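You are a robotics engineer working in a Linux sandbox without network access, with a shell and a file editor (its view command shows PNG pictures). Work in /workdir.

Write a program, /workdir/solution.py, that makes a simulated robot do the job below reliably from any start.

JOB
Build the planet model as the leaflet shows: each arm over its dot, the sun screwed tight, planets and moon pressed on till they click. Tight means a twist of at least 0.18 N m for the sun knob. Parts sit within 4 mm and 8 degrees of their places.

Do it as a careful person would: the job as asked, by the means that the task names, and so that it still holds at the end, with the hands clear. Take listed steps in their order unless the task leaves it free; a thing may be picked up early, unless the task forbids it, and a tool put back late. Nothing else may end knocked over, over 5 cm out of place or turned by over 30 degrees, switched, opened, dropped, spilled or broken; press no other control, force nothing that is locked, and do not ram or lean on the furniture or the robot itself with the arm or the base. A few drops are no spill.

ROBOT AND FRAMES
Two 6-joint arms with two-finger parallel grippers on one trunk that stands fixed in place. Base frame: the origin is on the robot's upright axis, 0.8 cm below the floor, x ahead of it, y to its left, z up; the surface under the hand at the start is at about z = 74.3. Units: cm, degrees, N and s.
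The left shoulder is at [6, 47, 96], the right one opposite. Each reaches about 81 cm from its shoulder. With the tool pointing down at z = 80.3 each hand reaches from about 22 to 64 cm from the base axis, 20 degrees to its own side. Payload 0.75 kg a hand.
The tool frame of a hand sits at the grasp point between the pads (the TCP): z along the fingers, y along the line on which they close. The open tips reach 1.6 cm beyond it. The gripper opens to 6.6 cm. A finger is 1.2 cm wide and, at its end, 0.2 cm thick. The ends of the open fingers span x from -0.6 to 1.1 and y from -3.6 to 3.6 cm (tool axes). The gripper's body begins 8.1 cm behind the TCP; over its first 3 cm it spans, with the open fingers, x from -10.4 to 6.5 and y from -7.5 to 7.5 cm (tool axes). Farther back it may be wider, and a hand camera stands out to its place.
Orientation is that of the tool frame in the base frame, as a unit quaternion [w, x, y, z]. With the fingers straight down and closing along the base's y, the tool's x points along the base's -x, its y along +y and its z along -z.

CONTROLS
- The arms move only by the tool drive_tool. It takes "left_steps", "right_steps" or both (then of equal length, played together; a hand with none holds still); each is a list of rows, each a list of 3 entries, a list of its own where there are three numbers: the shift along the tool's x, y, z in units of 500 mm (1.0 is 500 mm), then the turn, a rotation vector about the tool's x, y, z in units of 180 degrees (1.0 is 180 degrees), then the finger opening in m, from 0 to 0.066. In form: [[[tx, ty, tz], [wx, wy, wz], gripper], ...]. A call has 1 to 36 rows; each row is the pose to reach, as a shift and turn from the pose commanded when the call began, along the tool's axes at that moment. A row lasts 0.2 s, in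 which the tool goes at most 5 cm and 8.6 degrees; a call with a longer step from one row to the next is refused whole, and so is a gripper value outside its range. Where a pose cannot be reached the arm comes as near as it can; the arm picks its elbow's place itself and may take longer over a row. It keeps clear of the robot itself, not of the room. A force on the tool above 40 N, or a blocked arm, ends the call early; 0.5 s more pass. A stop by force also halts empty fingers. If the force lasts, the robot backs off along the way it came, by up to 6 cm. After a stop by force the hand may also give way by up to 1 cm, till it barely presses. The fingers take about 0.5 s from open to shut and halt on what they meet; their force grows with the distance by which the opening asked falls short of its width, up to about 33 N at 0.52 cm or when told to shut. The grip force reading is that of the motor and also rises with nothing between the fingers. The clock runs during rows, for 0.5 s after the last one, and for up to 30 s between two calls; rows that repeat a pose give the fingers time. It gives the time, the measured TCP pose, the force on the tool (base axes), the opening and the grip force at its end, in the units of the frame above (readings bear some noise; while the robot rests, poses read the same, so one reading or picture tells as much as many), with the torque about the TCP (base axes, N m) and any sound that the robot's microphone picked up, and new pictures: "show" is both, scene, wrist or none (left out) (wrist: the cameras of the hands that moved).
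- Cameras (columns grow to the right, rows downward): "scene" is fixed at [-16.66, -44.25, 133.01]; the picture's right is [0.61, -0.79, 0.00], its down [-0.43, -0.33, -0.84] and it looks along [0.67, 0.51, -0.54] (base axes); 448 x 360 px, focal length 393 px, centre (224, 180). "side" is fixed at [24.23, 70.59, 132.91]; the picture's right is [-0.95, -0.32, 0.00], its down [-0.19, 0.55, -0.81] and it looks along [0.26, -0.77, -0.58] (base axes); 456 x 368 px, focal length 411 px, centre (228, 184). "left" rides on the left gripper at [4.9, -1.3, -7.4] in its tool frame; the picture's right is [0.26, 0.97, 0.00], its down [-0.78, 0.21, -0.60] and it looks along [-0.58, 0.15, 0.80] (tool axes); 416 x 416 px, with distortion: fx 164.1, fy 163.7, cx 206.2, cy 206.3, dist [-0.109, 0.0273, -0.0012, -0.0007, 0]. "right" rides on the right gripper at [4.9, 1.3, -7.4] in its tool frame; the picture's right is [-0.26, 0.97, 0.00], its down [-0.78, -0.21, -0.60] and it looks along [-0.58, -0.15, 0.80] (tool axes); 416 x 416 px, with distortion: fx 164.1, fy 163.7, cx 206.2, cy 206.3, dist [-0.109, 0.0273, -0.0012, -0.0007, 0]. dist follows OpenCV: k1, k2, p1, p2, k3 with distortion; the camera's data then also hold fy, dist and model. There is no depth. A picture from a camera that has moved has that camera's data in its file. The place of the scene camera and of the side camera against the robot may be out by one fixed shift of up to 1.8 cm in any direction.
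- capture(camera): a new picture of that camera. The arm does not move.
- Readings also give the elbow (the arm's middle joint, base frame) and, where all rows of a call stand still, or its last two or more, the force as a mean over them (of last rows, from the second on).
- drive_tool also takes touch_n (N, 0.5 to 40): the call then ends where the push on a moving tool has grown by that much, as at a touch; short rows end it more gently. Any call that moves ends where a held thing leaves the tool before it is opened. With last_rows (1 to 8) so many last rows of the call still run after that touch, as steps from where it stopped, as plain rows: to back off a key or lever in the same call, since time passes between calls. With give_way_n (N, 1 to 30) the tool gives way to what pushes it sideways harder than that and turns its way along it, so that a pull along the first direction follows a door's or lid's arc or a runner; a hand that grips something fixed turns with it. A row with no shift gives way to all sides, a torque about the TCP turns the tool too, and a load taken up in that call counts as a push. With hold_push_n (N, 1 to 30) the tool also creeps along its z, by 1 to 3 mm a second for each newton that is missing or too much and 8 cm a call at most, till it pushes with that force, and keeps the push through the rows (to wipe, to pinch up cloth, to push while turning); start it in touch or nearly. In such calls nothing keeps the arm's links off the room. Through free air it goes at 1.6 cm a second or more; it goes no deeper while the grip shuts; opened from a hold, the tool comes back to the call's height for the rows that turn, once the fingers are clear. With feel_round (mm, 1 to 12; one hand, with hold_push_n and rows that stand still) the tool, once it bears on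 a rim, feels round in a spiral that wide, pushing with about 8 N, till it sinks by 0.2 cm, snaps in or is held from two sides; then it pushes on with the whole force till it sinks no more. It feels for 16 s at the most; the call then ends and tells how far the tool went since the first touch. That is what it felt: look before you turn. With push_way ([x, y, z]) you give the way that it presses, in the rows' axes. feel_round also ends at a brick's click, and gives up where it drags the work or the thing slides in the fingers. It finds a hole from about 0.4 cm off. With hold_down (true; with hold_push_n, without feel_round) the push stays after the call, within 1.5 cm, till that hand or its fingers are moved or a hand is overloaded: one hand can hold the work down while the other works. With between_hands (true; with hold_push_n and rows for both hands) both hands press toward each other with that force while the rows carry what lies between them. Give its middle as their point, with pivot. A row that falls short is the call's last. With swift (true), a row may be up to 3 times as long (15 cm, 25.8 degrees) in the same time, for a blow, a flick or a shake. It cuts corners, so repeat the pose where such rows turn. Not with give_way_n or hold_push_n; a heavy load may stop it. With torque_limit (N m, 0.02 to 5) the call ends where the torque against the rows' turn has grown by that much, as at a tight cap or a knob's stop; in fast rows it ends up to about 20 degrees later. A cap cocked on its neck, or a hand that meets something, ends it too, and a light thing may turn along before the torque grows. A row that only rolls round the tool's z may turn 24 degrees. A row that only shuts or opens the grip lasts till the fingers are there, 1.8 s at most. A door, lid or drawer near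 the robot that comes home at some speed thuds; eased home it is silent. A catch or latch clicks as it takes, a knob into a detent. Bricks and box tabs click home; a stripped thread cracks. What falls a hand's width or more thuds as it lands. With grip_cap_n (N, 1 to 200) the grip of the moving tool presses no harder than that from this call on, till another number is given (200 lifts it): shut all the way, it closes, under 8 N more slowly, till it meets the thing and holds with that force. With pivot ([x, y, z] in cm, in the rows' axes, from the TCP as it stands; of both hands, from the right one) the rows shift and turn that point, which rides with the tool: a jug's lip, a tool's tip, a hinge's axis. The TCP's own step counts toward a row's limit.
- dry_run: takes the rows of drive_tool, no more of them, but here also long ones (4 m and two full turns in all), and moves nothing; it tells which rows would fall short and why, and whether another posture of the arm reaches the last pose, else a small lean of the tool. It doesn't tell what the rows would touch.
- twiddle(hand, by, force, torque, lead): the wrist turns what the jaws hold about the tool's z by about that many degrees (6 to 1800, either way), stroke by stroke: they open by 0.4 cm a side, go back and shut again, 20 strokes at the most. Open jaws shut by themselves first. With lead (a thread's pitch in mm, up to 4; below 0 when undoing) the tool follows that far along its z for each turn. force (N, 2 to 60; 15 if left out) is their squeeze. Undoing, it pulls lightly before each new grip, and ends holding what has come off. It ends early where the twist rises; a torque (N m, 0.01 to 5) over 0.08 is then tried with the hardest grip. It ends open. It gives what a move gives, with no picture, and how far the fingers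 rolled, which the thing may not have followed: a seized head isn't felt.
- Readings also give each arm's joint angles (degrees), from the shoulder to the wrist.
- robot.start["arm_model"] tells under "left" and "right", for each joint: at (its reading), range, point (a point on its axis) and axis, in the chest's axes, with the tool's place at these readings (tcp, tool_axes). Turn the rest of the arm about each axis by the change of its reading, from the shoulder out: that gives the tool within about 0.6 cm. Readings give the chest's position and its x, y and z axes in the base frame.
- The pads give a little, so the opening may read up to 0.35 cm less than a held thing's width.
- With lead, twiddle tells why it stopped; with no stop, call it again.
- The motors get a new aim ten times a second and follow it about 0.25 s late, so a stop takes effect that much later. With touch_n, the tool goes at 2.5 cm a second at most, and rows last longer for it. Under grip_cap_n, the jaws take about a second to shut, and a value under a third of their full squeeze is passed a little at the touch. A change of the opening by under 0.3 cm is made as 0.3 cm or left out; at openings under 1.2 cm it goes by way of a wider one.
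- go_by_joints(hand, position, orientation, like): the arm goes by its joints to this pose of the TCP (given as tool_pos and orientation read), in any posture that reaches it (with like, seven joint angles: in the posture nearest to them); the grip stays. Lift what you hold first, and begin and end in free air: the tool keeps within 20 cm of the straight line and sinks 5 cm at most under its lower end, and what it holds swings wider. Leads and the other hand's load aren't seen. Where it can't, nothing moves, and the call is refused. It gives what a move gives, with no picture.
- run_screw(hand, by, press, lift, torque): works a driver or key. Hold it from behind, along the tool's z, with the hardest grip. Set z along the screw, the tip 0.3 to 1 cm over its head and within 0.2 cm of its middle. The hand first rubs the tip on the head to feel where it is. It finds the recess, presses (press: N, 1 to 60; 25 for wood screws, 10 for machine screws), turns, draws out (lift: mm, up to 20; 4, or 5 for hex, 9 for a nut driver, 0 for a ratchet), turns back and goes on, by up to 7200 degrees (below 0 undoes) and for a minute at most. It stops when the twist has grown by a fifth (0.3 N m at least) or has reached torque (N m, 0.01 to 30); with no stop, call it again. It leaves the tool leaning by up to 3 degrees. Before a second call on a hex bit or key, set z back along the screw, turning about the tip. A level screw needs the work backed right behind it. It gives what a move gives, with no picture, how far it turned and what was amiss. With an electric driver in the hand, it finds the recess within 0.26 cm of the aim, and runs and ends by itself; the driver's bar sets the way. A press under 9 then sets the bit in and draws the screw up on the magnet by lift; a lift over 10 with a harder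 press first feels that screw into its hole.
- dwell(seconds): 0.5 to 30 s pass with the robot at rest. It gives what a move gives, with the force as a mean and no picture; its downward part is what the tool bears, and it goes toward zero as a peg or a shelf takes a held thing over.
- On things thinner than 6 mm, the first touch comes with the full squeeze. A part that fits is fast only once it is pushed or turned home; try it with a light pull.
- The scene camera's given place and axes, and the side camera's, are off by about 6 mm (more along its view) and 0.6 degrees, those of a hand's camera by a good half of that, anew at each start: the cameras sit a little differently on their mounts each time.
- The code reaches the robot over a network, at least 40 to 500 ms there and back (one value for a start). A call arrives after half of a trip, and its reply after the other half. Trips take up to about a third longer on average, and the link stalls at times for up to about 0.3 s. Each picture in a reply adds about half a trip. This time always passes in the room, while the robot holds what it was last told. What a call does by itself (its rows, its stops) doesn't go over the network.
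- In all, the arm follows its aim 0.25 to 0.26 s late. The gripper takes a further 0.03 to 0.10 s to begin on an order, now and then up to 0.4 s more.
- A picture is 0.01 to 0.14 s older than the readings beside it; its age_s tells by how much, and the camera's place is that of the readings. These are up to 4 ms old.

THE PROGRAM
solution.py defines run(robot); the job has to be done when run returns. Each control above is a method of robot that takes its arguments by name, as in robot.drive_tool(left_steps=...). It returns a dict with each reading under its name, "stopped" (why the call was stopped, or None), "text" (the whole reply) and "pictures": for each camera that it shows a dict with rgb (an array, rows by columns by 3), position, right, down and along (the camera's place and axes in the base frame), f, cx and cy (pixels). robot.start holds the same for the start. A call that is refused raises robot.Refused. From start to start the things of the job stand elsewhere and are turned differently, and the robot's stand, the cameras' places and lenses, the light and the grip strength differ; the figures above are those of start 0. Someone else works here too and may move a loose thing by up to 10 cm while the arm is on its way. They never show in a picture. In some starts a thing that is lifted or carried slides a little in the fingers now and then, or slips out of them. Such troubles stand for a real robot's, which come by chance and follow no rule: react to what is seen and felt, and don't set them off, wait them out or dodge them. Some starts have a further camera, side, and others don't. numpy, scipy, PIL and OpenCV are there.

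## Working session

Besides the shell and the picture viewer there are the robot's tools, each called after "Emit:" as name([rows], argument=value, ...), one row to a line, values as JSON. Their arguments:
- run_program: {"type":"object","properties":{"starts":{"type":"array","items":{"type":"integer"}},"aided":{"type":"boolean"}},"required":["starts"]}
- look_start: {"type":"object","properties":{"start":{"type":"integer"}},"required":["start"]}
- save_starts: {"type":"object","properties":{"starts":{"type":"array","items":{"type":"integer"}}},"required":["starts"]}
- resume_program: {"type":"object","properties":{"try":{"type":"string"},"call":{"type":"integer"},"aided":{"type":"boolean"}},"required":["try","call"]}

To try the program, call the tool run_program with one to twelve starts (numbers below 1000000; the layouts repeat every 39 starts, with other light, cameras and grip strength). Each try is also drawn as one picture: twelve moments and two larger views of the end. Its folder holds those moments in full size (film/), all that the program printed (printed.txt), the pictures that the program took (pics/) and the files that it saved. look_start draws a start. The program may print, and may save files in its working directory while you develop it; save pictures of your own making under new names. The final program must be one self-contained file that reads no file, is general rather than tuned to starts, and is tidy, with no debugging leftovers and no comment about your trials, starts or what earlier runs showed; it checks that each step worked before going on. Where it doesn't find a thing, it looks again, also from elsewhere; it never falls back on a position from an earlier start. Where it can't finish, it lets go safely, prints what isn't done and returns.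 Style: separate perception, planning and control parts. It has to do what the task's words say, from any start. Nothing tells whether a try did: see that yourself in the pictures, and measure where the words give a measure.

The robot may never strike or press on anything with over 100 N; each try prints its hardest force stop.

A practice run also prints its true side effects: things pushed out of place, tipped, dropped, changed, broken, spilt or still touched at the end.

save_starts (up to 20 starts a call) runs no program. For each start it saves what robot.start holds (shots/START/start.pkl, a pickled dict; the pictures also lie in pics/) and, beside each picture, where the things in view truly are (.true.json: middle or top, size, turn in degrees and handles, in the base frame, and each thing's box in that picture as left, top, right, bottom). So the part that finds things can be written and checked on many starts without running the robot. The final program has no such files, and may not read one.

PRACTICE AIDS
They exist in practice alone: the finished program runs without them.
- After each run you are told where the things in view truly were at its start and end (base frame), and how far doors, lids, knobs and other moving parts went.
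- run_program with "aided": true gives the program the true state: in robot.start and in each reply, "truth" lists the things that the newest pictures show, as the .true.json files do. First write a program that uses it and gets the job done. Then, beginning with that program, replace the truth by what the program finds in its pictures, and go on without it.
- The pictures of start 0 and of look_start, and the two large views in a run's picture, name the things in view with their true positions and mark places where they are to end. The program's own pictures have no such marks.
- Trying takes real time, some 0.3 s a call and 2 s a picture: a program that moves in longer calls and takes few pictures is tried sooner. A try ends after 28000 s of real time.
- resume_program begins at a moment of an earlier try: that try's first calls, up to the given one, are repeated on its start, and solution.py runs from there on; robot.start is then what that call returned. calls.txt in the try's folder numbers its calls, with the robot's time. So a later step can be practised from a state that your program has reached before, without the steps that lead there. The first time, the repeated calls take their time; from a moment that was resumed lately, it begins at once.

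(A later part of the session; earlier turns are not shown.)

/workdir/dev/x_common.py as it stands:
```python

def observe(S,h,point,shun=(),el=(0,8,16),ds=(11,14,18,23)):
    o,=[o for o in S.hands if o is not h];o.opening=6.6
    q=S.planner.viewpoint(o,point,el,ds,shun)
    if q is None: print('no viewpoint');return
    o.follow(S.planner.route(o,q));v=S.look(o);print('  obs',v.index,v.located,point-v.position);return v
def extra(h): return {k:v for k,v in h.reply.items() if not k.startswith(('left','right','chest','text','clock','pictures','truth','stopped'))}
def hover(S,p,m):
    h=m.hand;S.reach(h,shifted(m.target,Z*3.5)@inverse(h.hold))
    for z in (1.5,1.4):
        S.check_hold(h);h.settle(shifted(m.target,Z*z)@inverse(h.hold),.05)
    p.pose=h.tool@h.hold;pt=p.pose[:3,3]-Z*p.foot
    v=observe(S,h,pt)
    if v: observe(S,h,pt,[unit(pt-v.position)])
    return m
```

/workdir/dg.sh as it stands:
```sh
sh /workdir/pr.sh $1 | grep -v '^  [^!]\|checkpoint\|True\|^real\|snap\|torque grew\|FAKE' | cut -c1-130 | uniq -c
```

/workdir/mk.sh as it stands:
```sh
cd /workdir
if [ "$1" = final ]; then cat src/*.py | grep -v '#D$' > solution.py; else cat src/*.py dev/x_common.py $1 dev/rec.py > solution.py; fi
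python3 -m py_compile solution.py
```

```bash
cd /workdir && sh mk.sh dev/x_0.py && rm -rf runs/00* runs/01* runs/02*
```

```text
(no output)
```

Emit:
run_program(starts=[32,33,34,37,38,50,57,67,52,47,41,42], aided=true)

```text
start 32: the program ran to its end; ended at 1815 s after 1124 calls; force stops 0; side effects: none; picture: runs/041_start32/film.png
truly, at the start (base frame, cm): star dial middle [54.3, 4.9, 80.9], turned -96.0 degrees; saturn arm middle [41.5, 30.0, 79.5], turned -96.0 degrees; jupiter arm middle [36.3, -17.4, 78.9], turned -96.0 degrees; mars arm middle [47.6, 30.5, 78.3], turned -96.0 degrees; earth arm middle [42.3, -17.9, 77.6], turned -96.0 degrees; venus arm middle [54.5, 27.9, 77.0], turned 131.0 degrees; mercury arm middle [51.0, -24.9, 76.3], turned 76.0 degrees; spacer collar middle [36.8, 11.5, 75.2], turned -136.0 degrees; saturn ball middle [59.6, 36.4, 76.1], turned -161.0 degrees; jupiter ball middle [56.5, -24.0, 76.4], turned -54.0 degrees; mars ball middle [56.0, 21.1, 75.6], turned -82.0 degrees; earth ball middle [35.8, -1.4, 75.8], turned -39.0 degrees; moon ball middle [49.6, -10.9, 75.4], turned -176.0 degrees; venus ball middle [65.2, 20.2, 75.8], turned -6.0 degrees; mercury ball middle [63.9, -20.1, 75.5], turned -60.0 degrees; sun knob middle [35.4, 5.0, 76.8], turned 46.0 degrees
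truly, at the end (base frame, cm): star dial middle [53.8, 4.3, 80.9], turned -96.0 degrees; saturn arm middle [54.4, 9.7, 82.2], turned 84.0 degrees; jupiter arm middle [53.4, -0.2, 82.8], turned -96.0 degrees; mars arm middle [57.3, 5.9, 83.5], turned 24.0 degrees; earth arm middle [49.7, 2.5, 84.1], turned -156.0 degrees; venus arm middle [55.6, 3.1, 84.7], turned -36.0 degrees; mercury arm middle [52.7, 5.2, 85.4], turned 144.0 degrees; spacer collar middle [53.9, 4.3, 85.6], turned -61.0 degrees; saturn ball middle [55.0, 15.9, 88.1], turned 171.0 degrees; jupiter ball middle [52.8, -5.6, 88.3], turned -7.0 degrees; mars ball middle [61.5, 7.8, 87.6], turned -66.0 degrees; earth ball middle [47.6, 1.6, 87.7], turned -52.0 degrees; moon ball middle [44.8, 0.4, 87.4], turned -178.0 degrees; venus ball middle [58.0, 1.3, 87.7], turned -32.0 degrees; mercury ball middle [50.8, 6.6, 87.5], turned -60.0 degrees; sun knob middle [53.8, 4.3, 88.3], turned 5.0 degrees

start 33: the program ran to its end; ended at 1694 s after 1048 calls; force stops 0; side effects: none; picture: runs/041_start33/film.png
truly, at the start (base frame, cm): star dial middle [46.2, -5.7, 80.6], turned -94.0 degrees; saturn arm middle [32.5, 18.8, 79.2], turned -94.0 degrees; jupiter arm middle [29.2, -28.8, 78.6], turned -94.0 degrees; mars arm middle [38.5, 19.6, 78.0], turned -94.0 degrees; earth arm middle [35.2, -29.1, 77.2], turned -94.0 degrees; venus arm middle [46.1, 13.0, 76.6], turned -175.0 degrees; mercury arm middle [41.2, -37.4, 76.0], turned -59.0 degrees; spacer collar middle [49.1, 24.8, 74.9], turned 101.0 degrees; saturn ball middle [57.9, 21.5, 75.7], turned -94.0 degrees; jupiter ball middle [59.2, -27.6, 76.0], turned 150.0 degrees; mars ball middle [58.7, 10.0, 75.3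], turned -125.0 degrees; earth ball middle [49.9, -29.0, 75.5], turned -142.0 degrees; moon ball middle [54.4, -22.8, 75.1], turned -2.0 degrees; venus ball middle [31.3, 5.6, 75.4], turned -110.0 degrees; mercury ball middle [30.7, -2.7, 75.2], turned 61.0 degrees; sun knob middle [43.7, -27.0, 76.4], turned 26.0 degrees
truly, at the end (base frame, cm): star dial middle [45.7, -6.4, 80.6], turned -91.0 degrees; saturn arm middle [45.9, -1.0, 81.9], turned 88.0 degrees; jupiter arm middle [45.6, -11.0, 82.5], turned -92.0 degrees; mars arm middle [49.1, -4.6, 83.1], turned 28.0 degrees; earth arm middle [41.8, -8.5, 83.8], turned -152.0 degrees; venus arm middle [47.6, -7.5, 84.4], turned -32.0 degrees; mercury arm middle [44.5, -5.6, 85.1], turned 148.0 degrees; spacer collar middle [45.7, -6.4, 85.2], turned 20.0 degrees; saturn ball middle [46.1, 5.2, 87.7], turned -121.0 degrees; jupiter ball middle [45.4, -16.4, 88.0], turned 98.0 degrees; mars ball middle [53.2, -2.4, 87.3], turned -121.0 degrees; earth ball middle [39.7, -9.6, 87.4], turned -80.0 degrees; moon ball middle [37.1, -11.0, 87.0], turned 30.0 degrees; venus ball middle [50.2, -9.1, 87.3], turned -108.0 degrees; mercury ball middle [42.5, -4.4, 87.1], turned 77.0 degrees; sun knob middle [45.7, -6.4, 88.0], turned -7.0 degrees

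start 34: the program ran to its end; ended at 1213 s after 878 calls; force stops 0; side effects: planets sun on the floor; picture: runs/041_start34/film.png
truly, at the start (base frame, cm): star dial middle [48.5, -0.4, 80.7], turned -91.0 degrees; saturn arm middle [33.4, 23.3, 79.3], turned -91.0 degrees; jupiter arm middle [32.7, -24.4, 78.7], turned -91.0 degrees; mars arm middle [40.9, 20.6, 78.1], turned -88.0 degrees; earth arm middle [38.7, -24.3, 77.3], turned -91.0 degrees; venus arm middle [45.4, 24.4, 76.8], turned -91.0 degrees; mercury arm middle [51.7, -20.6, 76.1], turned 94.0 degrees; spacer collar middle [46.1, 31.4, 75.0], turned 17.0 degrees; saturn ball middle [56.4, 23.8, 75.8], turned -64.0 degrees; jupiter ball middle [45.6, -30.1, 76.1], turned 120.0 degrees; mars ball middle [50.4, 23.7, 75.4], turned 22.0 degrees; earth ball middle [58.4, -27.2, 75.6], turned 70.0 degrees; moon ball middle [30.9, -10.1, 75.2], turned -73.0 degrees; venus ball middle [59.8, 32.3, 75.5], turned 53.0 degrees; mercury ball middle [62.7, -22.9, 75.3], turned 123.0 degrees; sun knob middle [30.2, 3.8, 76.5], turned 24.0 degrees
truly, at the end (base frame, cm): star dial middle [43.6, 2.9, 80.7], turned -93.0 degrees; saturn arm middle [43.9, 8.2, 82.0], turned 87.0 degrees; jupiter arm middle [43.4, -1.7, 82.6], turned -93.0 degrees; mars arm middle [46.9, 4.6, 83.3], turned 27.0 degrees; earth arm middle [39.5, 0.8, 83.8], turned -153.0 degrees; venus arm middle [48.6, 2.9, 78.4], turned 57.0 degrees; mercury arm middle [36.7, 26.6, 76.1], turned 46.0 degrees; spacer collar middle [46.1, 31.4, 75.0], turned 17.0 degrees; saturn ball middle [56.4, 23.8, 75.8], turned -64.0 degrees; jupiter ball middle [45.6, -30.1, 76.1], turned 120.0 degrees; mars ball middle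 [54.3, 27.4, 75.2], turned 180.0 degrees; earth ball middle [58.4, -27.2, 75.6], turned 70.0 degrees; moon ball middle [30.9, -10.1, 75.2], turned -73.0 degrees; venus ball middle [59.8, 32.3, 75.5], turned 53.0 degrees; mercury ball middle [62.7, -22.9, 75.3], turned 123.0 degrees; sun knob middle [56.6, 7.0, 2.1], turned 66.0 degrees

start 37: the program ran to its end; ended at 4028 s after 2149 calls; force stops 0; side effects: planets saturn on the floor; planets jupiter on the floor; planets collar on the floor; picture: runs/041_start37/film.png
truly, at the start (base frame, cm): star dial middle [50.3, 4.0, 81.3], turned -85.0 degrees; saturn arm middle [32.9, 26.2, 79.9], turned -85.0 degrees; jupiter arm middle [37.0, -21.3, 79.3], turned -85.0 degrees; mars arm middle [50.5, 31.1, 78.7], turned -76.0 degrees; earth arm middle [49.1, -27.5, 77.7], turned -172.0 degrees; venus arm middle [31.3, 8.5, 77.4], turned 75.0 degrees; mercury arm middle [55.0, -18.4, 76.7], turned 13.0 degrees; spacer collar middle [31.4, 15.7, 75.6], turned -121.0 degrees; saturn ball middle [41.6, 35.0, 76.4], turned -170.0 degrees; jupiter ball middle [59.5, -12.9, 76.7], turned 109.0 degrees; mars ball middle [57.5, 31.1, 76.0], turned -53.0 degrees; earth ball middle [46.5, -17.5, 76.2], turned -44.0 degrees; moon ball middle [65.2, -12.3, 75.8], turned 162.0 degrees; venus ball middle [43.9, 21.2, 76.1], turned 67.0 degrees; mercury ball middle [48.5, -12.1, 75.9], turned -127.0 degrees; sun knob middle [32.6, -9.5, 77.1], turned 24.0 degrees
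truly, at the end (base frame, cm): star dial middle [49.7, 4.8, 81.3], turned -85.0 degrees; saturn arm middle [49.3, 10.2, 82.6], turned 94.0 degrees; jupiter arm middle [50.1, 0.3, 83.2], turned -85.0 degrees; mars arm middle [52.8, 6.9, 83.9], turned 34.0 degrees; earth arm middle [46.0, 2.3, 84.5], turned -146.0 degrees; venus arm middle [51.6, 3.9, 85.2], turned -26.0 degrees; mercury arm middle [48.3, 5.5, 85.8], turned 155.0 degrees; spacer collar middle [-37.1, 27.8, 1.3], turned -48.0 degrees; jupiter ball middle [9.3, -87.5, 2.2], turned 107.0 degrees; mars ball middle [56.6, 9.6, 88.0], turned -135.0 degrees; earth ball middle [44.1, 1.0, 88.2], turned 53.0 degrees; moon ball middle [48.0, -2.9, 77.4], turned -44.0 degrees; venus ball middle [54.4, 2.6, 88.1], turned 35.0 degrees; mercury ball middle [46.2, 6.4, 87.9], turned -108.0 degrees; sun knob middle [49.7, 4.8, 88.7], turned 56.0 degrees

start 38: the program ran to its end; ended at 1499 s after 892 calls; force stops 0; side effects: none; picture: runs/041_start38/film.png
truly, at the start (base frame, cm): star dial middle [46.6, -7.4, 81.4], turned -89.0 degrees; saturn arm middle [27.5, 7.9, 79.8], turned -95.0 degrees; jupiter arm middle [31.6, -31.8, 79.4], turned -89.0 degrees; mars arm middle [37.7, 13.0, 78.8], turned 82.0 degrees; earth arm middle [37.6, -31.6, 78.1], turned -89.0 degrees; venus arm middle [42.7, 17.4, 77.5], turned -89.0 degrees; mercury arm middle [43.6, -29.9, 76.8], turned -89.0 degrees; spacer collar middle [31.4, 18.5, 75.7], turned 46.0 degrees; saturn ball middle [56.3, 14.3, 76.6], turned -148.0 degrees; jupiter ball middle [60.8, -23.4, 76.9], turned -94.0 degrees; mars ball middle [44.1, 10.4, 76.2], turned -101.0 degrees; earth ball middle [41.6, -39.5, 76.3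], turned 177.0 degrees; moon ball middle [53.0, -33.8, 75.9], turned -7.0 degrees; venus ball middle [50.7, 10.8, 76.3], turned -105.0 degrees; mercury ball middle [46.1, -23.8, 76.0], turned -46.0 degrees; sun knob middle [32.0, -19.8, 77.3], turned -89.0 degrees
truly, at the end (base frame, cm): star dial middle [46.8, -7.5, 81.4], turned -89.0 degrees; saturn arm middle [46.7, -2.1, 82.7], turned 91.0 degrees; jupiter arm middle [46.9, -12.0, 83.3], turned -89.0 degrees; mars arm middle [50.1, -5.5, 84.0], turned 31.0 degrees; earth arm middle [43.0, -9.8, 84.6], turned -149.0 degrees; venus arm middle [48.7, -8.5, 85.2], turned -29.0 degrees; mercury arm middle [45.5, -6.8, 85.9], turned 151.0 degrees; spacer collar middle [46.9, -7.5, 86.1], turned -48.0 degrees; saturn ball middle [46.6, 4.1, 88.6], turned -177.0 degrees; jupiter ball middle [47.0, -17.5, 88.8], turned -67.0 degrees; mars ball middle [54.0, -3.2, 88.1], turned -71.0 degrees; earth ball middle [41.0, -11.0, 88.2], turned -76.0 degrees; moon ball middle [38.4, -12.6, 87.9], turned 55.0 degrees; venus ball middle [51.4, -10.0, 88.2], turned -135.0 degrees; mercury ball middle [43.5, -5.6, 88.0], turned -180.0 degrees; sun knob middle [46.8, -7.5, 88.8], turned 159.0 degrees

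start 50: the program ran to its end; ended at 1974 s after 1146 calls; force stops 0; side effects: none; picture: runs/041_start50/film.png
truly, at the start (base frame, cm): star dial middle [50.0, 6.2, 80.8], turned -95.0 degrees; saturn arm middle [36.7, 31.0, 79.4], turned -95.0 degrees; jupiter arm middle [46.5, -14.0, 78.6], turned -87.0 degrees; mars arm middle [43.7, 34.9, 78.2], turned 77.0 degrees; earth arm middle [33.4, 11.2, 77.2], turned 96.0 degrees; venus arm middle [48.7, 31.2, 76.8], turned -95.0 degrees; mercury arm middle [53.3, -21.6, 76.2], turned 106.0 degrees; spacer collar middle [55.7, 30.0, 75.1], turned 128.0 degrees; saturn ball middle [61.5, 24.5, 75.9], turned 160.0 degrees; jupiter ball middle [61.0, -22.4, 76.2], turned 23.0 degrees; mars ball middle [49.0, 37.9, 75.5], turned 42.0 degrees; earth ball middle [31.6, -5.4, 75.7], turned -47.0 degrees; moon ball middle [54.9, -29.2, 74.5], turned -102.0 degrees; venus ball middle [55.8, 36.4, 75.6], turned 86.0 degrees; mercury ball middle [41.6, -25.0, 75.4], turned -109.0 degrees; sun knob middle [31.0, 1.5, 76.6], turned -7.0 degrees
truly, at the end (base frame, cm): star dial middle [49.3, 6.4, 80.8], turned -95.0 degrees; saturn arm middle [49.8, 11.7, 82.1], turned 85.0 degrees; jupiter arm middle [48.9, 1.8, 82.7], turned -95.0 degrees; mars arm middle [52.7, 8.0, 83.3], turned 25.0 degrees; earth arm middle [45.3, 4.4, 84.0], turned -155.0 degrees; venus arm middle [51.1, 5.1, 84.6], turned -35.0 degrees; mercury arm middle [48.1, 7.2, 85.3], turned 145.0 degrees; spacer collar middle [49.3, 6.3, 85.4], turned 67.0 degrees; saturn ball middle [50.3, 17.9, 87.9], turned 146.0 degrees; jupiter ball middle [48.5, -3.6, 88.2], turned -29.0 degrees; mars ball middle [56.9, 9.9, 87.5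], turned -32.0 degrees; earth ball middle [43.2, 3.4, 87.6], turned -37.0 degrees; moon ball middle [40.5, 2.2, 87.2], turned -100.0 degrees; venus ball middle [53.6, 3.3, 87.5], turned 40.0 degrees; mercury ball middle [46.2, 8.5, 87.3], turned -84.0 degrees; sun knob middle [49.3, 6.4, 88.2], turned -62.0 degrees

start 57: the program ran to its end; ended at 1772 s after 1003 calls; force stops 0; side effects: none; picture: runs/041_start57/film.png
truly, at the start (base frame, cm): star dial middle [50.4, -3.4, 80.5], turned -88.0 degrees; saturn arm middle [34.1, 19.6, 79.1], turned -88.0 degrees; jupiter arm middle [35.9, -25.3, 78.3], turned 90.0 degrees; mars arm middle [47.8, 24.5, 77.9], turned 61.0 degrees; earth arm middle [50.8, -29.8, 76.9], turned -173.0 degrees; venus arm middle [32.6, -8.3, 76.6], turned -139.0 degrees; mercury arm middle [50.4, -35.9, 75.9], turned -2.0 degrees; spacer collar middle [32.0, 8.2, 74.8], turned 132.0 degrees; saturn ball middle [57.4, 23.8, 75.6], turned -176.0 degrees; jupiter ball middle [65.8, -29.9, 75.9], turned 82.0 degrees; mars ball middle [56.7, 29.8, 75.2], turned 62.0 degrees; earth ball middle [62.3, -34.7, 75.4], turned 13.0 degrees; moon ball middle [30.8, -16.1, 74.0], turned -70.0 degrees; venus ball middle [38.7, 19.8, 75.3], turned -16.0 degrees; mercury ball middle [55.6, -34.5, 75.1], turned 34.0 degrees; sun knob middle [43.4, -20.7, 76.3], turned 121.0 degrees
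truly, at the end (base frame, cm): star dial middle [50.1, -4.0, 80.5], turned -88.0 degrees; saturn arm middle [49.9, 1.4, 81.8], turned 92.0 degrees; jupiter arm middle [50.2, -8.5, 82.4], turned -88.0 degrees; mars arm middle [53.3, -2.0, 83.0], turned 32.0 degrees; earth arm middle [46.2, -6.3, 83.7], turned -149.0 degrees; venus arm middle [52.0, -5.0, 84.3], turned -28.0 degrees; mercury arm middle [48.8, -3.3, 85.0], turned 152.0 degrees; spacer collar middle [50.1, -4.0, 85.1], turned 97.0 degrees; saturn ball middle [49.7, 7.6, 87.6], turned 153.0 degrees; jupiter ball middle [50.4, -14.0, 87.9], turned 102.0 degrees; mars ball middle [57.2, 0.4, 87.2], turned 76.0 degrees; earth ball middle [44.3, -7.5, 87.3], turned 58.0 degrees; moon ball middle [41.7, -9.1, 86.9], turned 168.0 degrees; venus ball middle [54.7, -6.4, 87.3], turned -47.0 degrees; mercury ball middle [46.7, -2.2, 87.0], turned 94.0 degrees; sun knob middle [50.1, -4.0, 87.9], turned 67.0 degrees

start 67: the program ran to its end; ended at 1722 s after 1066 calls; force stops 0; side effects: none; picture: runs/041_start67/film.png
truly, at the start (base frame, cm): star dial middle [55.5, -1.3, 81.6], turned -92.0 degrees; saturn arm middle [41.1, 22.9, 80.2], turned -92.0 degrees; jupiter arm middle [39.1, -24.7, 79.6], turned -92.0 degrees; mars arm middle [46.1, 18.8, 79.0], turned -98.0 degrees; earth arm middle [45.1, -24.9, 78.3], turned -92.0 degrees; venus arm middle [53.2, 21.9, 77.7], turned 61.0 degrees; mercury arm middle [51.1, -23.6, 77.0], turned -92.0 degrees; spacer collar middle [46.4, 32.4, 75.9], turned -74.0 degrees; saturn ball middle [52.5, 31.1, 76.7], turned -174.0 degrees; jupiter ball middle [50.3, -34.0, 77.1], turned -93.0 degrees; mars ball middle [61.0, 27.6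, 76.3], turned -161.0 degrees; earth ball middle [64.1, -31.6, 76.5], turned 131.0 degrees; moon ball middle [56.9, -16.8, 76.1], turned -37.0 degrees; venus ball middle [62.2, 16.7, 76.4], turned -45.0 degrees; mercury ball middle [39.4, -14.3, 76.2], turned -130.0 degrees; sun knob middle [37.2, 9.1, 77.4], turned -143.0 degrees
truly, at the end (base frame, cm): star dial middle [55.3, -1.7, 81.6], turned -88.0 degrees; saturn arm middle [55.1, 3.7, 82.9], turned 92.0 degrees; jupiter arm middle [55.5, -6.2, 83.5], turned -88.0 degrees; mars arm middle [58.5, 0.3, 84.2], turned 32.0 degrees; earth arm middle [51.5, -4.0, 84.8], turned -149.0 degrees; venus arm middle [57.2, -2.7, 85.4], turned -28.0 degrees; mercury arm middle [54.0, -1.0, 86.1], turned 151.0 degrees; spacer collar middle [55.4, -1.7, 86.3], turned -147.0 degrees; saturn ball middle [55.0, 9.9, 88.8], turned -154.0 degrees; jupiter ball middle [55.7, -11.7, 89.0], turned -29.0 degrees; mars ball middle [62.5, 2.7, 88.3], turned 129.0 degrees; earth ball middle [49.5, -5.2, 88.4], turned -163.0 degrees; moon ball middle [46.9, -6.7, 88.0], turned -33.0 degrees; venus ball middle [59.9, -4.2, 88.4], turned -40.0 degrees; mercury ball middle [52.0, 0.1, 88.2], turned 162.0 degrees; sun knob middle [55.3, -1.7, 89.0], turned 141.0 degrees

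start 52: the program ran to its end; ended at 1837 s after 1030 calls; force stops 0; side effects: none; picture: runs/041_start52/film.png
truly, at the start (base frame, cm): star dial middle [47.9, -1.6, 79.6], turned -96.0 degrees; saturn arm middle [42.8, 15.0, 78.1], turned -3.0 degrees; jupiter arm middle [32.3, -28.0, 77.4], turned -81.0 degrees; mars arm middle [37.8, 20.9, 77.0], turned -7.0 degrees; earth arm middle [42.2, -29.4, 76.0], turned -123.0 degrees; venus arm middle [52.4, 26.0, 75.7], turned -156.0 degrees; mercury arm middle [53.9, -32.9, 75.0], turned -64.0 degrees; spacer collar middle [60.9, 19.5, 73.9], turned 118.0 degrees; saturn ball middle [60.7, 25.2, 74.8], turned -96.0 degrees; jupiter ball middle [47.6, -20.1, 75.1], turned 28.0 degrees; mars ball middle [44.8, 31.8, 74.4], turned -107.0 degrees; earth ball middle [54.7, -17.8, 74.5], turned 11.0 degrees; moon ball middle [26.6, -20.6, 74.1], turned 79.0 degrees; venus ball middle [55.2, 14.9, 74.5], turned 11.0 degrees; mercury ball middle [59.3, -27.5, 74.3], turned 29.0 degrees; sun knob middle [53.4, -23.9, 75.5], turned 13.0 degrees
truly, at the end (base frame, cm): star dial middle [47.9, -1.5, 79.6], turned -96.0 degrees; saturn arm middle [48.4, 3.8, 80.9], turned 84.0 degrees; jupiter arm middle [47.4, -6.1, 81.5], turned -96.0 degrees; mars arm middle [51.3, 0.0, 82.2], turned 24.0 degrees; earth arm middle [43.8, -3.4, 82.8], turned -156.0 degrees; venus arm middle [49.6, -2.9, 83.5], turned -36.0 degrees; mercury arm middle [46.7, -0.7, 84.1], turned 143.0 degrees; spacer collar middle [47.9, -1.5, 84.3], turned 66.0 degrees; saturn ball middle [49.0, 10.0, 86.8], turned -110.0 degrees; jupiter ball middle [46.8, -11.5, 87.0], turned -2.0 degrees; mars ball middle [55.6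, 1.8, 86.3], turned -60.0 degrees; earth ball middle [41.7, -4.4, 86.5], turned 9.0 degrees; moon ball middle [39.0, -5.6, 86.1], turned 18.0 degrees; venus ball middle [52.1, -4.7, 86.4], turned 28.0 degrees; mercury ball middle [44.8, 0.7, 86.2], turned 73.0 degrees; sun knob middle [47.9, -1.6, 87.0], turned -30.0 degrees

start 47: the program ran to its end; ended at 1811 s after 1037 calls; force stops 0; side effects: none; picture: runs/041_start47/film.png
truly, at the start (base frame, cm): star dial middle [46.9, -7.2, 80.2], turned -86.0 degrees; saturn arm middle [31.3, 18.3, 78.6], turned -89.0 degrees; jupiter arm middle [30.7, -23.8, 78.0], turned 88.0 degrees; mars arm middle [40.4, 20.8, 77.5], turned -33.0 degrees; earth arm middle [39.1, -31.7, 76.8], turned -86.0 degrees; venus arm middle [41.4, 10.3, 76.2], turned 95.0 degrees; mercury arm middle [45.5, -26.3, 75.6], turned 119.0 degrees; spacer collar middle [46.3, 11.5, 74.4], turned 54.0 degrees; saturn ball middle [54.6, 25.1, 75.3], turned 109.0 degrees; jupiter ball middle [40.5, -40.8, 75.6], turned 162.0 degrees; mars ball middle [53.3, 10.7, 74.9], turned -86.0 degrees; earth ball middle [30.3, -8.9, 75.0], turned -101.0 degrees; moon ball middle [34.8, -37.2, 74.7], turned 105.0 degrees; venus ball middle [27.2, 13.7, 75.0], turned 86.0 degrees; mercury ball middle [61.1, -30.1, 74.8], turned -9.0 degrees; sun knob middle [27.4, 1.1, 76.0], turned 93.0 degrees
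truly, at the end (base frame, cm): star dial middle [46.7, -7.4, 80.2], turned -86.0 degrees; saturn arm middle [46.3, -2.1, 81.4], turned 94.0 degrees; jupiter arm middle [47.0, -12.0, 82.0], turned -87.0 degrees; mars arm middle [49.8, -5.3, 82.7], turned 34.0 degrees; earth arm middle [43.0, -9.9, 83.3], turned -147.0 degrees; venus arm middle [48.6, -8.4, 84.0], turned -27.0 degrees; mercury arm middle [45.4, -6.7, 84.6], turned 153.0 degrees; spacer collar middle [46.7, -7.4, 84.8], turned 0.0 degrees; saturn ball middle [45.9, 4.2, 87.3], turned 108.0 degrees; jupiter ball middle [47.3, -17.4, 87.5], turned -163.0 degrees; mars ball middle [53.7, -2.7, 86.9], turned -86.0 degrees; earth ball middle [41.0, -11.1, 87.0], turned -11.0 degrees; moon ball middle [38.5, -12.8, 86.6], turned 89.0 degrees; venus ball middle [51.3, -9.7, 86.9], turned 76.0 degrees; mercury ball middle [43.3, -5.7, 86.7], turned 19.0 degrees; sun knob middle [46.7, -7.4, 87.5], turned 10.0 degrees

start 41: the program ran to its end; ended at 1791 s after 1078 calls; force stops 0; side effects: none; picture: runs/041_start41/film.png
truly, at the start (base frame, cm): star dial middle [51.5, -4.8, 79.9], turned -87.0 degrees; saturn arm middle [35.0, 18.0, 78.5], turned -87.0 degrees; jupiter arm middle [36.5, -28.3, 77.7], turned -81.0 degrees; mars arm middle [40.9, 19.4, 77.3], turned -87.0 degrees; earth arm middle [43.2, -29.3, 76.5], turned -87.0 degrees; venus arm middle [46.9, 19.8, 75.9], turned -87.0 degrees; mercury arm middle [49.1, -27.5, 75.3], turned -87.0 degrees; spacer collar middle [34.9, 6.9, 74.2], turned 86.0 degrees; saturn ball middle [61.6, 25.6, 75.0], turned -96.0 degrees; jupiter ball middle [60.1, -30.5, 75.3], turned 5.0 degrees; mars ball middle [58.8,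 14.8, 74.6], turned -132.0 degrees; earth ball middle [52.4, -33.4, 74.8], turned -165.0 degrees; moon ball middle [50.5, -39.9, 73.6], turned 31.0 degrees; venus ball middle [34.3, -8.6, 74.7], turned 31.0 degrees; mercury ball middle [52.0, -21.4, 74.5], turned -88.0 degrees; sun knob middle [33.5, -14.2, 75.7], turned -120.0 degrees
truly, at the end (base frame, cm): star dial middle [50.8, -5.9, 79.9], turned -86.0 degrees; saturn arm middle [50.5, -0.5, 81.2], turned 94.0 degrees; jupiter arm middle [51.1, -10.5, 81.8], turned -86.0 degrees; mars arm middle [54.0, -3.8, 82.4], turned 34.0 degrees; earth arm middle [47.1, -8.4, 83.1], turned -146.0 degrees; venus arm middle [52.8, -6.9, 83.7], turned -26.0 degrees; mercury arm middle [49.5, -5.3, 84.4], turned 154.0 degrees; spacer collar middle [50.9, -5.9, 84.5], turned 74.0 degrees; saturn ball middle [50.0, 5.7, 87.0], turned -140.0 degrees; jupiter ball middle [51.5, -15.9, 87.3], turned 20.0 degrees; mars ball middle [57.8, -1.2, 86.6], turned -176.0 degrees; earth ball middle [45.2, -9.8, 86.7], turned -102.0 degrees; moon ball middle [42.7, -11.5, 86.3], turned 4.0 degrees; venus ball middle [55.5, -8.2, 86.6], turned 180.0 degrees; mercury ball middle [47.4, -4.2, 86.4], turned 159.0 degrees; sun knob middle [50.8, -5.9, 87.3], turned -152.0 degrees

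start 42: the program ran to its end; ended at 2269 s after 1258 calls; force stops 0; side effects: none; picture: runs/041_start42/film.png
truly, at the start (base frame, cm): star dial middle [54.3, 0.3, 81.0], turned -84.0 degrees; saturn arm middle [44.8, 32.3, 79.5], turned -175.0 degrees; jupiter arm middle [41.6, -25.3, 79.0], turned -84.0 degrees; mars arm middle [42.2, 23.9, 78.4], turned -84.0 degrees; earth arm middle [47.6, -24.6, 77.7], turned -84.0 degrees; venus arm middle [59.9, 22.6, 77.1], turned 98.0 degrees; mercury arm middle [57.2, -22.5, 76.4], turned -145.0 degrees; spacer collar middle [61.7, 35.2, 75.3], turned -155.0 degrees; saturn ball middle [56.3, 29.5, 76.2], turned 98.0 degrees; jupiter ball middle [69.0, -15.8, 76.5], turned 161.0 degrees; mars ball middle [47.9, 18.1, 75.7], turned 126.0 degrees; earth ball middle [56.6, -16.1, 75.9], turned 145.0 degrees; moon ball middle [38.0, -26.1, 75.5], turned 148.0 degrees; venus ball middle [36.2, 18.6, 75.9], turned 105.0 degrees; mercury ball middle [63.1, -19.2, 75.6], turned 50.0 degrees; sun knob middle [38.5, -10.4, 76.9], turned -27.0 degrees
truly, at the end (base frame, cm): star dial middle [54.1, 0.9, 81.0], turned -82.0 degrees; saturn arm middle [53.4, 6.2, 82.3], turned 97.0 degrees; jupiter arm middle [54.7, -3.7, 82.9], turned -82.0 degrees; mars arm middle [57.1, 3.1, 83.6], turned 37.0 degrees; earth arm middle [50.5, -1.8, 84.2], turned -143.0 degrees; venus arm middle [56.1, 0.0, 84.8], turned -23.0 degrees; mercury arm middle [52.7, 1.4, 85.5], turned 157.0 degrees; spacer collar middle [54.1, 0.9, 85.6], turned 150.0 degrees; saturn ball middle [52.6, 12.3, 88.2], turned 86.0 degrees; jupiter ball middle [55.4, -9.1, 88.4], turned 161.0 degrees; mars ball middle [60.8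, 5.9, 87.7], turned 173.0 degrees; earth ball middle [48.6, -3.2, 87.8], turned 160.0 degrees; moon ball middle [46.2, -5.0, 87.4], turned 104.0 degrees; venus ball middle [58.9, -1.2, 87.8], turned 64.0 degrees; mercury ball middle [50.6, 2.3, 87.5], turned 64.0 degrees; sun knob middle [54.1, 0.8, 88.4], turned -158.0 degrees
```

```bash
cd /workdir; cat pr.sh; sh dg.sh
```

```text
cd /workdir; n=$(ls runs | tail -1 | cut -c1-3); for d in runs/${n}_*$1; do echo "== $d"; grep -v '^\s*$' $d/printed.txt | grep -v '^    \|Traceback\|, in run$'; done
      1 == runs/041_start32
      1 mercury arm right lean 40 yb -90 cost 4.5 False 343.6
      1 mercury ball right lean 35 yb -90 cost 2.1 False 1235.4
      1 The planet model is built.
      1 == runs/041_start33
      1 venus arm left lean 22 yb -60 cost 2.6 False 265.2
      1 jupiter ball right lean -35 yb 180 cost 1.6 False 1407.7
      1 jupiter ball right lean -60 yb -152 cost 1.1 False 1496.0
      1 jupiter ball left lean -50 yb -172 cost 1.2 False 1575.3
      1 The planet model is built.
      1 == runs/041_start34
      1   !! None stopped in row 7 (left hand): the held thing left the tool; the commanded pose is now the measured one
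      1 Setback: stopped in row 7 (left hand): the held thing left the tool; the commanded pose is now the measured one
      1 venus arm left lean 22 yb 90 cost 3.6 False 495.3
      1 Setback: the mercury arm does not come to rest on the post
      1 mercury arm right lean -25 yb -60 cost 2.0 False 623.0
      1 Setback: the mercury arm does not come to rest on the post
      1 mercury arm right lean -26 yb -60 cost 2.1 False 671.8
      1 Setback: the mercury arm does not come to rest on the post
      1 mercury arm right lean -25 yb -60 cost 2.8 False 725.7
      1 Setback: the mercury arm does not come to rest on the post
      1 mercury arm left lean 34 yb 90 cost 1.0 False 800.0
      1 Setback: the mercury arm does not come to rest on the post
      1 mercury arm left lean 33 yb 93 cost 0.8 False 842.4
      1 Setback: the mercury arm does not come to rest on the post
      1 mercury arm left lean 34 yb 95 cost 0.6 False 894.3
      1 Setback: the mercury arm does not come to rest on the post
      1 mercury arm left lean 34 yb 90 cost 0.6 False 945.4
      1 Setback: the mercury arm does not come to rest on the post
      1 mercury arm left lean 34 yb 89 cost 0.7 False 991.1
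      1 Setback: the mercury arm does not come to rest on the post
      1 mercury arm left lean 33 yb 90 cost 0.9 False 1036.5
      1 Setback: the mercury arm does not come to rest on the post
      1 mercury arm left lean 29 yb 90 cost 1.2 False 1089.0
      1 Setback: the mercury arm does not come to rest on the post
      1   !! thud, thud None
      1 mercury arm left lean 29 yb 90 cost 0.9 False 1134.3
      1 Setback: the mercury arm does not come to rest on the post
      1 mercury arm left lean 30 yb 90 cost 1.2 False 1183.8
      1 Not done: mercury arm, spacer collar, sun knob, venus ball, mercury ball, mars ball, moon ball, earth ball, saturn ball, jupiter b
      1 == runs/041_start37
      1 mercury arm right lean 30 yb -60 cost 2.1 False 329.9
      2   !! thud None
      1 Setback: the mars ball is not where it was
      1 mars ball left lean -64 yb -147 cost 4.3 False 1219.4
      1 mars ball left lean -36 yb 0 cost 1.2 False 1287.2
      6 Setback: the fingertips do not meet the mars ball
      1   !! thud None
      1 Setback: the moon ball is not where it was
      3 Setback: the moon ball is nowhere to be seen
      2 Setback: the fingertips do not meet the earth ball
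      1   !! thud None
      1   !! thud, thud None
      1 Setback: the saturn ball is not where it was
      3 Setback: the saturn ball is nowhere to be seen
      1   !! thud None
      1 Setback: the jupiter ball is not where it was
      3 Setback: the jupiter ball is nowhere to be seen
      1 Not done: moon ball, saturn ball, jupiter ball
      1 == runs/041_start38
      1 venus ball left lean 30 yb -90 cost 1.2 False 872.6
      1 The planet model is built.
      1 == runs/041_start41
      1 saturn arm left lean 30 yb -120 cost 2.0 False 48.8
      1 mars arm left lean 30 yb -120 cost 1.8 False 219.2
      1 moon ball right lean -12 yb -0 cost 1.4 False 1299.2
      1 moon ball right lean -42 yb -110 cost 1.6 False 1358.0
      1 The planet model is built.
      1 == runs/041_start42
      1 venus arm left lean -6 yb -30 cost 13.0 False 396.2
      1 mercury arm right lean 30 yb 90 cost 5.4 False 458.1
      1 venus ball left lean 30 yb -90 cost 1.7 False 1356.5
      1 jupiter ball right lean -19 yb -95 cost 2.2 False 2041.4
      1 jupiter ball right lean -27 yb -4 cost 0.8 False 2108.3
      1 The planet model is built.
      1 == runs/041_start47
      1 mars arm left lean 30 yb -60 cost 2.1 False 175.9
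      1 jupiter ball right lean -24 yb 160 cost 0.7 False 1435.5
      1 jupiter ball right lean -21 yb -5 cost 1.1 False 1498.2
      1 jupiter ball right lean -26 yb 67 cost 1.6 False 1605.1
      1 jupiter ball right lean -52 yb 142 cost 1.6 False 1681.9
      1 The planet model is built.
      1 == runs/041_start50
      1   !! None stopped in row 1 (left hand): the held thing left the tool; the commanded pose is now the measured one
      1 Setback: stopped in row 1 (left hand): the held thing left the tool; the commanded pose is now the measured one
      1 mercury arm right lean 30 yb -120 cost 1.5 False 375.9
      1 Setback: the mercury arm does not come to rest on the post
      1 mercury arm left lean 39 yb 90 cost 1.9 False 553.0
      1 mercury ball right lean 30 yb -90 cost 0.9 False 1209.0
      1 earth ball right lean -46 yb 145 cost 2.8 False 1557.7
      1 jupiter ball right lean -39 yb -85 cost 0.9 False 1788.6
      1 jupiter ball right lean -52 yb 4 cost 1.2 False 1853.3
      1 The planet model is built.
      1 == runs/041_start52
      1 mars arm left lean 22 yb 60 cost 2.4 False 232.8
      1   !! None stopped in row 7 (left hand): the held thing left the tool; the commanded pose is now the measured one
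      1 Setback: stopped in row 7 (left hand): the held thing left the tool; the commanded pose is now the measured one
      1 venus ball left lean 30 yb -90 cost 3.1 False 1166.2
      1 The planet model is built.
      1 == runs/041_start57
      1 mars arm left lean 22 yb 120 cost 2.0 False 186.5
      1 venus ball left lean 30 yb -90 cost 1.0 False 1020.5
      1 moon ball right lean 44 yb 100 cost 5.2 False 1321.4
      1 Setback: the moon ball does not click
      1 The planet model is built.
      1 == runs/041_start67
      1 mars arm left lean 22 yb 120 cost 3.4 False 179.6
      1 mercury arm right lean 40 yb 90 cost 5.7 False 355.4
      1 venus ball left lean 30 yb -90 cost 1.1 False 1100.3
      1 The planet model is built.
```

```bash
cd /workdir && sed -n '/checkpoint venusarm call/,/checkpoint mercuryarm0 /p' runs/041_start34/printed.txt | cut -c1-220
```

```text
checkpoint venusarm call 230
venus arm left lean 30 yb -120 cost 2.2 True 370.7
  fit 73 True [ 0.01 -0.    0.   -0.02  0.22  0.02]
  fit 74 True [-0.    0.    0.01  0.    0.11 -0.01]
  fit 75 True [ 0.01  0.    0.01 -0.04  0.13 -0.12]
  at [ 0.01  0.02  0.01 -0.01 -0.13 -0.13] [ 8.5 -3.1 -5.7]
  closed 2.5 [ 0.    0.03  0.01  0.   -0.13 -0.13]
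  hold 76 True [ 0.01 -0.03 -0.02 -0.01  0.21  0.16] 2.5 ([45.5, 24.5, 82.7], -91.0, 0, [80.3, 85.1])
  !! None stopped in row 7 (left hand): the held thing left the tool; the commanded pose is now the measured one
Setback: stopped in row 7 (left hand): the held thing left the tool; the commanded pose is now the measured one
checkpoint venusarm0 call 249
  found venus arm [ 0.37 21.88  1.2 ] [-1.44 17.03 13.76] tilt 29 ([50.6, 18.7, 75.1], -97.0, 152, [71.3, 78.8]) [77, 78, 79, 80]
  inspect venus arm (array([-0.  ,  0.07, -0.  ,  0.34,  0.58,  0.23]), np.float64(1.1962697314354576), np.float64(28.812813286013732)) [81, 82, 83, 84] 4 ([50.6, 18.7, 75.1], -97.0, 152, [71.3, 78.8])
venus arm left lean 22 yb 90 cost 3.6 False 495.3
  fit 85 True [-0.01  0.02  0.    0.23 -0.14  0.13]
  fit 86 True [ 0.01  0.01  0.01  0.42 -0.39  0.12]
  fit 87 True [ 0.01  0.01 -0.    0.32 -0.97  0.38]
  at [ 0.01  0.05 -0.03  0.02  0.12  0.07] [2.4 0.9 3.3]
  closed 2.9 [ 0.09  0.02 -0.05 -0.09 -0.13  0.09]
  hold 88 True [-0.04 -0.05  0.01 -0.1   0.02  0.08] 2.9 ([50.6, 18.6, 81.1], -97.0, 151, [77.3, 84.8])
  hold 89 True [ 0.    0.01 -0.01  0.42  0.18 -0.24] 2.9 ([35.4, 24.8, 78.1], -96.0, 179, [75.7, 80.6])
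  hold 90 True [-0.    0.14 -0.03 -0.43 -0.01 -3.32] 2.86 ([35.2, 24.2, 75.1], -104.0, 152, [71.3, 78.9])
  let up 0 [-0.01 -0.01 -0.  ]
  opened [ 0.   -0.02 -0.01]
  put ([35.2, 24.2, 75.1], -101.0, 152, [71.3, 78.8])
venus arm left lean 30 yb -120 cost 2.2 True 532.3
  fit 92 True [ 0.12  0.06 -0.    0.18  1.41 -8.16]
  fit 93 True [-0.02  0.01 -0.01  0.05  2.34 -0.81]
  fit 94 True [-0.04 -0.02 -0.01 -1.32  2.36 -0.45]
  at [ 0.04  0.01  0.09 -0.11 -0.07 -0.16] [-7.7  0.7  5.9]
  closed 2.77 [ 0.04  0.03  0.08 -0.27 -0.05 -0.38]
  hold 95 True [-0.2   0.1   0.03 -0.05  1.11  0.38] 2.77 ([35.2, 24.3, 81.0], -100.0, 152, [77.2, 84.7])
  hold 96 True [-0.07 -0.02  0.03 -1.69  0.29 -0.45] 2.77 ([51.0, -1.7, 89.3], -31.0, 153, [85.5, 93.1])
  hold 97 True [-0.01  0.01  0.02 -1.6   0.57 -0.01] 2.77 ([51.3, -1.6, 87.9], -30.0, 153, [84.1, 91.7])
  hold 98 True [ 0.01 -0.01  0.02 -0.75  0.24  0.01] 2.77 ([51.3, -1.6, 87.9], -32.0, 152, [84.1, 91.8])
  down 2.3 0 [ 0.36 -0.31  1.4  -1.22 -1.2  -0.02] [-6.4  8.5 11.9]
  down 2.3 3 [ 0.06 -0.22 -0.07 -0.32 -0.33 -0.14] [ 1.9 -3.6  3.5]
  down 0.0 0 [ 0.03 -0.47  1.32 -1.37 -0.21  0.41] [-5.3  4.4 16.4]
  down 0.0 3 [ 0.05 -0.49  1.23 -1.39 -0.3   0.33] [-3.5  1.4 18.1]
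  down 0.0 8 [ 0.02 -0.45  0.55 -0.99 -0.07  0.53] [-5.7  5.2 16.4]
  home [ 0.02 -0.44  0.54 -0.99 -0.07  0.53] [-0.7  0.6 16.8]
  let up 0 [-0.01 -0.    0.01]
  opened [ 0.1   0.09 -0.01]
  fit 99 True [ 0.01 -0.04 -0.03 -0.14  0.   -2.97]
  end ([53.7, -0.3, 78.4], 59.0, 0, [76.0, 80.7]) ([48.7, -0.6, 80.7], -91.0, 0, [74.4, 87.0]) [-1.6  -0.12]
checkpoint mercuryarm call 330
mercury arm right lean -25 yb -60 cost 7.6 True 448.9
  fit 100 True [-0.02  0.06 -0.   -0.17  0.29  0.32]
  fit 101 True [-0.   -0.01 -0.02 -0.03  0.4  -0.12]
  fit 102 True [ 0.01 -0.02 -0.02 -0.13  0.14 -0.07]
  at [-0.02  0.07 -0.06  0.28  0.01  0.02] [ 9.   7.1 -2. ]
  closed 2.5 [-0.02  0.08 -0.07  0.29  0.01  0.03]
  hold 103 True [ 0.01  0.02 -0.02 -0.37  0.65 -0.17] 2.5 ([51.7, -20.5, 82.0], 94.0, 0, [80.3, 83.7])
  hold 104 True [-0.    0.01 -0.01  0.15  0.17  0.2 ] 2.5 ([47.0, 0.2, 90.6], 149.0, 0, [88.9, 92.3])
  hold 105 True [ 0.02  0.01 -0.01  0.57 -0.24 -0.08] 2.5 ([47.4, 0.2, 89.3], 149.0, 0, [87.5, 91.0])
  hold 106 True [ 0.01 -0.   -0.01  0.1  -0.11 -0.  ] 2.5 ([47.4, 0.2, 89.3], 149.0, 0, [87.5, 91.0])
  down 1.0 0 [ 0.06  0.01  0.02  0.22 -0.17 -0.14] [2.7 2.7 3.2]
  down 0.0 0 [0.04 0.04 0.09 0.04 0.02 0.05] [1.3 0.8 2.9]
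  home [-0.26 -0.21 -1.34 -0.6   1.12  0.13] [-2.6 -3.7  3.7]
Setback: the mercury arm does not come to rest on the post
checkpoint mercuryarm0 call 357
```

```bash
cd /workdir && sed -n '/checkpoint spacercollar call/,/checkpoint marsball1 /p' runs/041_start37/printed.txt | grep -v '  fit\|  down' | cut -c1-170 | head -100
```

```text
checkpoint spacercollar call 281
  inspect spacer collar (array([ 0.04,  0.  , -0.04, -1.52,  2.71,  1.75]), np.float64(0.5612902411054631), np.float64(3.1089478816587164)) [77, 78, 79, 80] 4 ([31.4, 15.
spacer collar left lean 30 yb -90 cost 1.8 True 475.6
  at [-0.   -0.01 -0.02 -0.01 -0.02  0.08] [-3.4  8.3  3.5]
  closed 2.28 [ 0.02 -0.04 -0.06 -0.02 -0.02  0.08]
  hold 84 True [ 0.03  0.03 -0.01  0.   -0.03  0.01] 2.28 ([31.5, 15.6, 81.6], -121.0, 0, [81.0, 82.2])
  hold 85 True [ 0.01  0.01 -0.   -0.01  0.01 -0.44] 2.28 ([49.0, 5.0, 90.3], 149.0, 0, [89.7, 90.9])
  hold 86 True [-0.   -0.01 -0.   -0.01 -0.01 -0.43] 2.28 ([48.9, 4.9, 88.8], 149.0, 0, [88.2, 89.4])
  hold 87 True [-0.01 -0.01 -0.   -0.03 -0.02 -0.2 ] 2.28 ([48.9, 5.0, 88.5], 149.0, 0, [87.9, 89.1])
  home [ 0.05  0.25 -0.34  0.53  0.3   0.55] [-0.1 -2.2 12.9]
  let up 0 [-0.01 -0.    0.02]
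  opened [-0.03  0.05 -0.02]
  !! thud None
  end ([-22.3, 42.4, 3.2], -157.0, 107, [1.4, 5.0]) ([50.3, 4.0, 81.3], -85.0, 0, [75.0, 87.6]) [0.21 1.98]
checkpoint sunknob call 324
  inspect sun knob (array([-0.03, -0.02,  0.1 , -0.  ,  0.  ,  0.17]), np.float64(2.3002134377030807), np.float64(0.0)) [89, 90, 91, 92] 4 ([32.6, -9.5, 77.1], 24.0, 0, [
  axis [ 0.29 -0.13  0.95] tilt 19 ev 2.8/0.0
sun knob left lean 30 yb -90 cost 1.1 True 516.0
  at [-0.01  0.01  0.09 -0.02  0.16  0.33] [0.  0.3 2.5]
  closed 3.93 [-0.    0.03  0.08  0.04  0.09  0.28]
  hold 96 True [-0.03  0.    0.02  0.    0.    0.  ] 3.93 ([32.5, -9.4, 83.1], 24.0, 0, [80.9, 85.3])
  hold 97 True [-0.   -0.    0.06 -0.   -0.    0.  ] 3.93 ([50.2, 4.0, 90.4], 54.0, 0, [88.3, 92.6])
  peck 1 [ 0.06 -0.01  0.98] [0.03 0.03 0.06] [0.04 0.03 0.06] [0.05 0.01 0.05]
  let up 0 [-0.02  0.    0.02]
  opened [ 0.02 -0.03  0.01]
  !! None stopped in row 4 (left hand): the torque grew by the amount asked; the commanded pose is now the measured one
  turned 2142 False [-0.29, 0.12, -0.34] ([50.0, 4.4, 88.7], 72.0, 0, [86.6, 90.9]) ([50.0, 4.4, 81.3], -85.0, 0, [75.0, 87.6])
  !! None stopped in row 3 (left hand): the torque grew by the amount asked; the commanded pose is now the measured one
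  turned 0 True [-0.38, -0.38, -0.38] ([49.9, 4.7, 88.7], 55.0, 0, [86.6, 90.9]) ([49.9, 4.7, 81.3], -86.0, 0, [75.0, 87.6])
checkpoint venusball call 519
  inspect venus ball (array([ 0.  ,  0.02,  0.09, -0.  , -0.  , -0.01]), np.float64(1.3875685125100452), np.float64(0.0)) [119, 120, 121, 122] 4 ([43.9, 21.2, 76.1], 67.0
  axis [0. 0. 1.] tilt 0 ev 5.5/5.5
venus ball left lean 22 yb -90 cost 5.0 True 931.7
  at [ 0.02 -0.01 -0.02  0.03  0.07 -0.16] [-0.1 -2.2 -5.4]
  closed 1.8 [ 0.02 -0.12  0.03 -0.27 -0.02 -0.09]
  hold 126 True [ 0.01 -0.03  0.   -0.    0.   -0.  ] 1.8 ([44.0, 20.9, 82.2], 67.0, 0, [81.1, 83.4])
  pin [0.04 0.04 0.   0.   0.   0.77] merit 0.56 [127, 128]
  hold 129 True [-0.01 -0.01  0.    0.    0.    0.  ] 1.8 ([54.5, 2.5, 89.5], 37.0, 0, [88.3, 90.6])
  !! snap None
  peck 1 [ 0.04 -0.    0.82] [ 0.03  0.05 -0.  ] [ 0.11  0.05 -0.07] [ 0.2  -0.02 -0.3 ]
  let up 0 [-0.03  0.02  0.06]
  opened [0.1  0.04 0.19]
checkpoint mercuryball call 564
  inspect mercury ball (array([ 0.01,  0.02,  0.06, -0.  , -0.  , -0.1 ]), np.float64(1.1553556883434442), np.float64(0.0)) [130, 131, 132, 133] 4 ([48.5, -12.1, 75.9], -
  axis [-0.09 -0.01  1.  ] tilt 5 ev 2.1/-0.1
mercury ball right lean 40 yb -90 cost 6.2 True 987.9
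  at [-0.01  0.    0.07 -0.21  0.04  0.17] [-1.9 -2.4  0.1]
  closed 1.41 [ 0.03  0.07  0.07 -0.16 -0.04  0.43]
  hold 137 True [ 0.03  0.01  0.   -0.   -0.    0.  ] 1.41 ([48.5, -11.8, 82.1], -127.0, 0, [81.1, 83.0])
  pin [-0.   -0.05 -0.   -0.   -0.   -0.  ] merit 0.63 [138, 139]
  hold 140 True [-0.01 -0.   -0.    0.   -0.   -0.  ] 1.41 ([46.3, 6.4, 89.2], -112.0, 0, [88.2, 90.1])
  peck 1 [0.04 0.02 1.  ] [-0.03 -0.09  0.08] [-0.12 -0.07 -0.1 ] [-0.14 -0.02 -0.14]
  let up 0 [ 0.03 -0.02  0.23]
  let up 0.7 [0.07 0.04 0.2 ]
  let up 1.4 [0.06 0.1  0.  ]
  opened [-0.2   0.02 -0.29]
  push 3 [-0.08  0.05  0.06  0.82  0.41  0.17] [ 2.1 -2.8  5.7] 0.0
  push 13 [-0.23  0.13 -0.12  1.2   0.79  0.23] [ 1.1 -2.1 17.8] 0.0
  push 3 [-0.15  0.14  0.05  0.88  0.83 -0.08] [-3.4  3.2  3.5] 0.0
  !! snap None
  push 17 [-0.32  0.28 -0.29  1.66  1.15 -0.09] [ 0.9 -3.4 20.9] 0.0
checkpoint marsball call 634
  inspect mars ball (array([-0.01, -0.02,  0.05, -0.  , -0.  , -0.03]), np.float64(1.2735403137160286), np.float64(0.0)) [142, 143, 144, 145] 4 ([57.5, 31.1, 76.0], -53.0
  axis [-0.01  0.03  1.  ] tilt 2 ev 3.7/2.8
mars ball left lean 30 yb -90 cost 2.3 True 1089.3
  at [ 0.03 -0.   -0.09 -0.03 -0.11  0.07] [ 4.2 -1.6 -3.3]
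  closed 1.59 [ 0.13  0.02 -0.13  0.09 -0.39  0.15]
  hold 149 True [-0.04 -0.03  0.   -0.    0.    0.  ] 1.59 ([57.8, 31.1, 82.2], -54.0, 0, [81.2, 83.3])
  pin [ 0.04 -0.03  0.    0.   -0.   -0.48] merit 0.49 [150, 151]
  hold 152 True [-0.01  0.    0.    0.   -0.    0.  ] 1.59 ([56.5, 9.6, 89.0], -24.0, 0, [87.9, 90.0])
  peck 1 [ 0.09 -0.01  0.82] [ 0.05  0.03 -0.09] [ 0.16  0.18 -0.27] [ 0.27  0.3  -0.52]
  hold 153 True [-0.   -0.01  0.   -0.    0.   -0.  ] 1.59 ([57.0, 9.5, 89.4], -24.0, 2, [88.3, 90.5])
  peck 2 [ 0.06 -0.07  0.93] [0.09 0.05 0.16] [0.14 0.13 0.05] [ 0.23  0.27 -0.17]
  hold 154 True [-0.    0.01 -0.    0.    0.    0.  ] 1.59 ([56.7, 9.6, 89.1], -24.0, 1, [88.0, 90.1])
  peck 3 [ 0.05 -0.07  0.75] [ 0.05 -0.03  0.02] [ 0.1  -0.04 -0.01] [ 0.29  0.18 -0.31]
  hold 155 True [-0.01 -0.   -0.    0.    0.   -0.  ] 1.59 ([56.9, 9.5, 89.2], -23.0, 1, [88.1, 90.3])
  peck 4 [-0.04 -0.01  0.8 ] [-0.11  0.02  0.3 ] [-0.04  0.14  0.24] [0.12 0.11 0.06]
  let up 0 [ 0.08 -0.09 -0.03]
  !! thud None
  opened [ 0.01  0.08 -0.07]
Setback: the mars ball is not where it was
checkpoint marsball1 call 706
```

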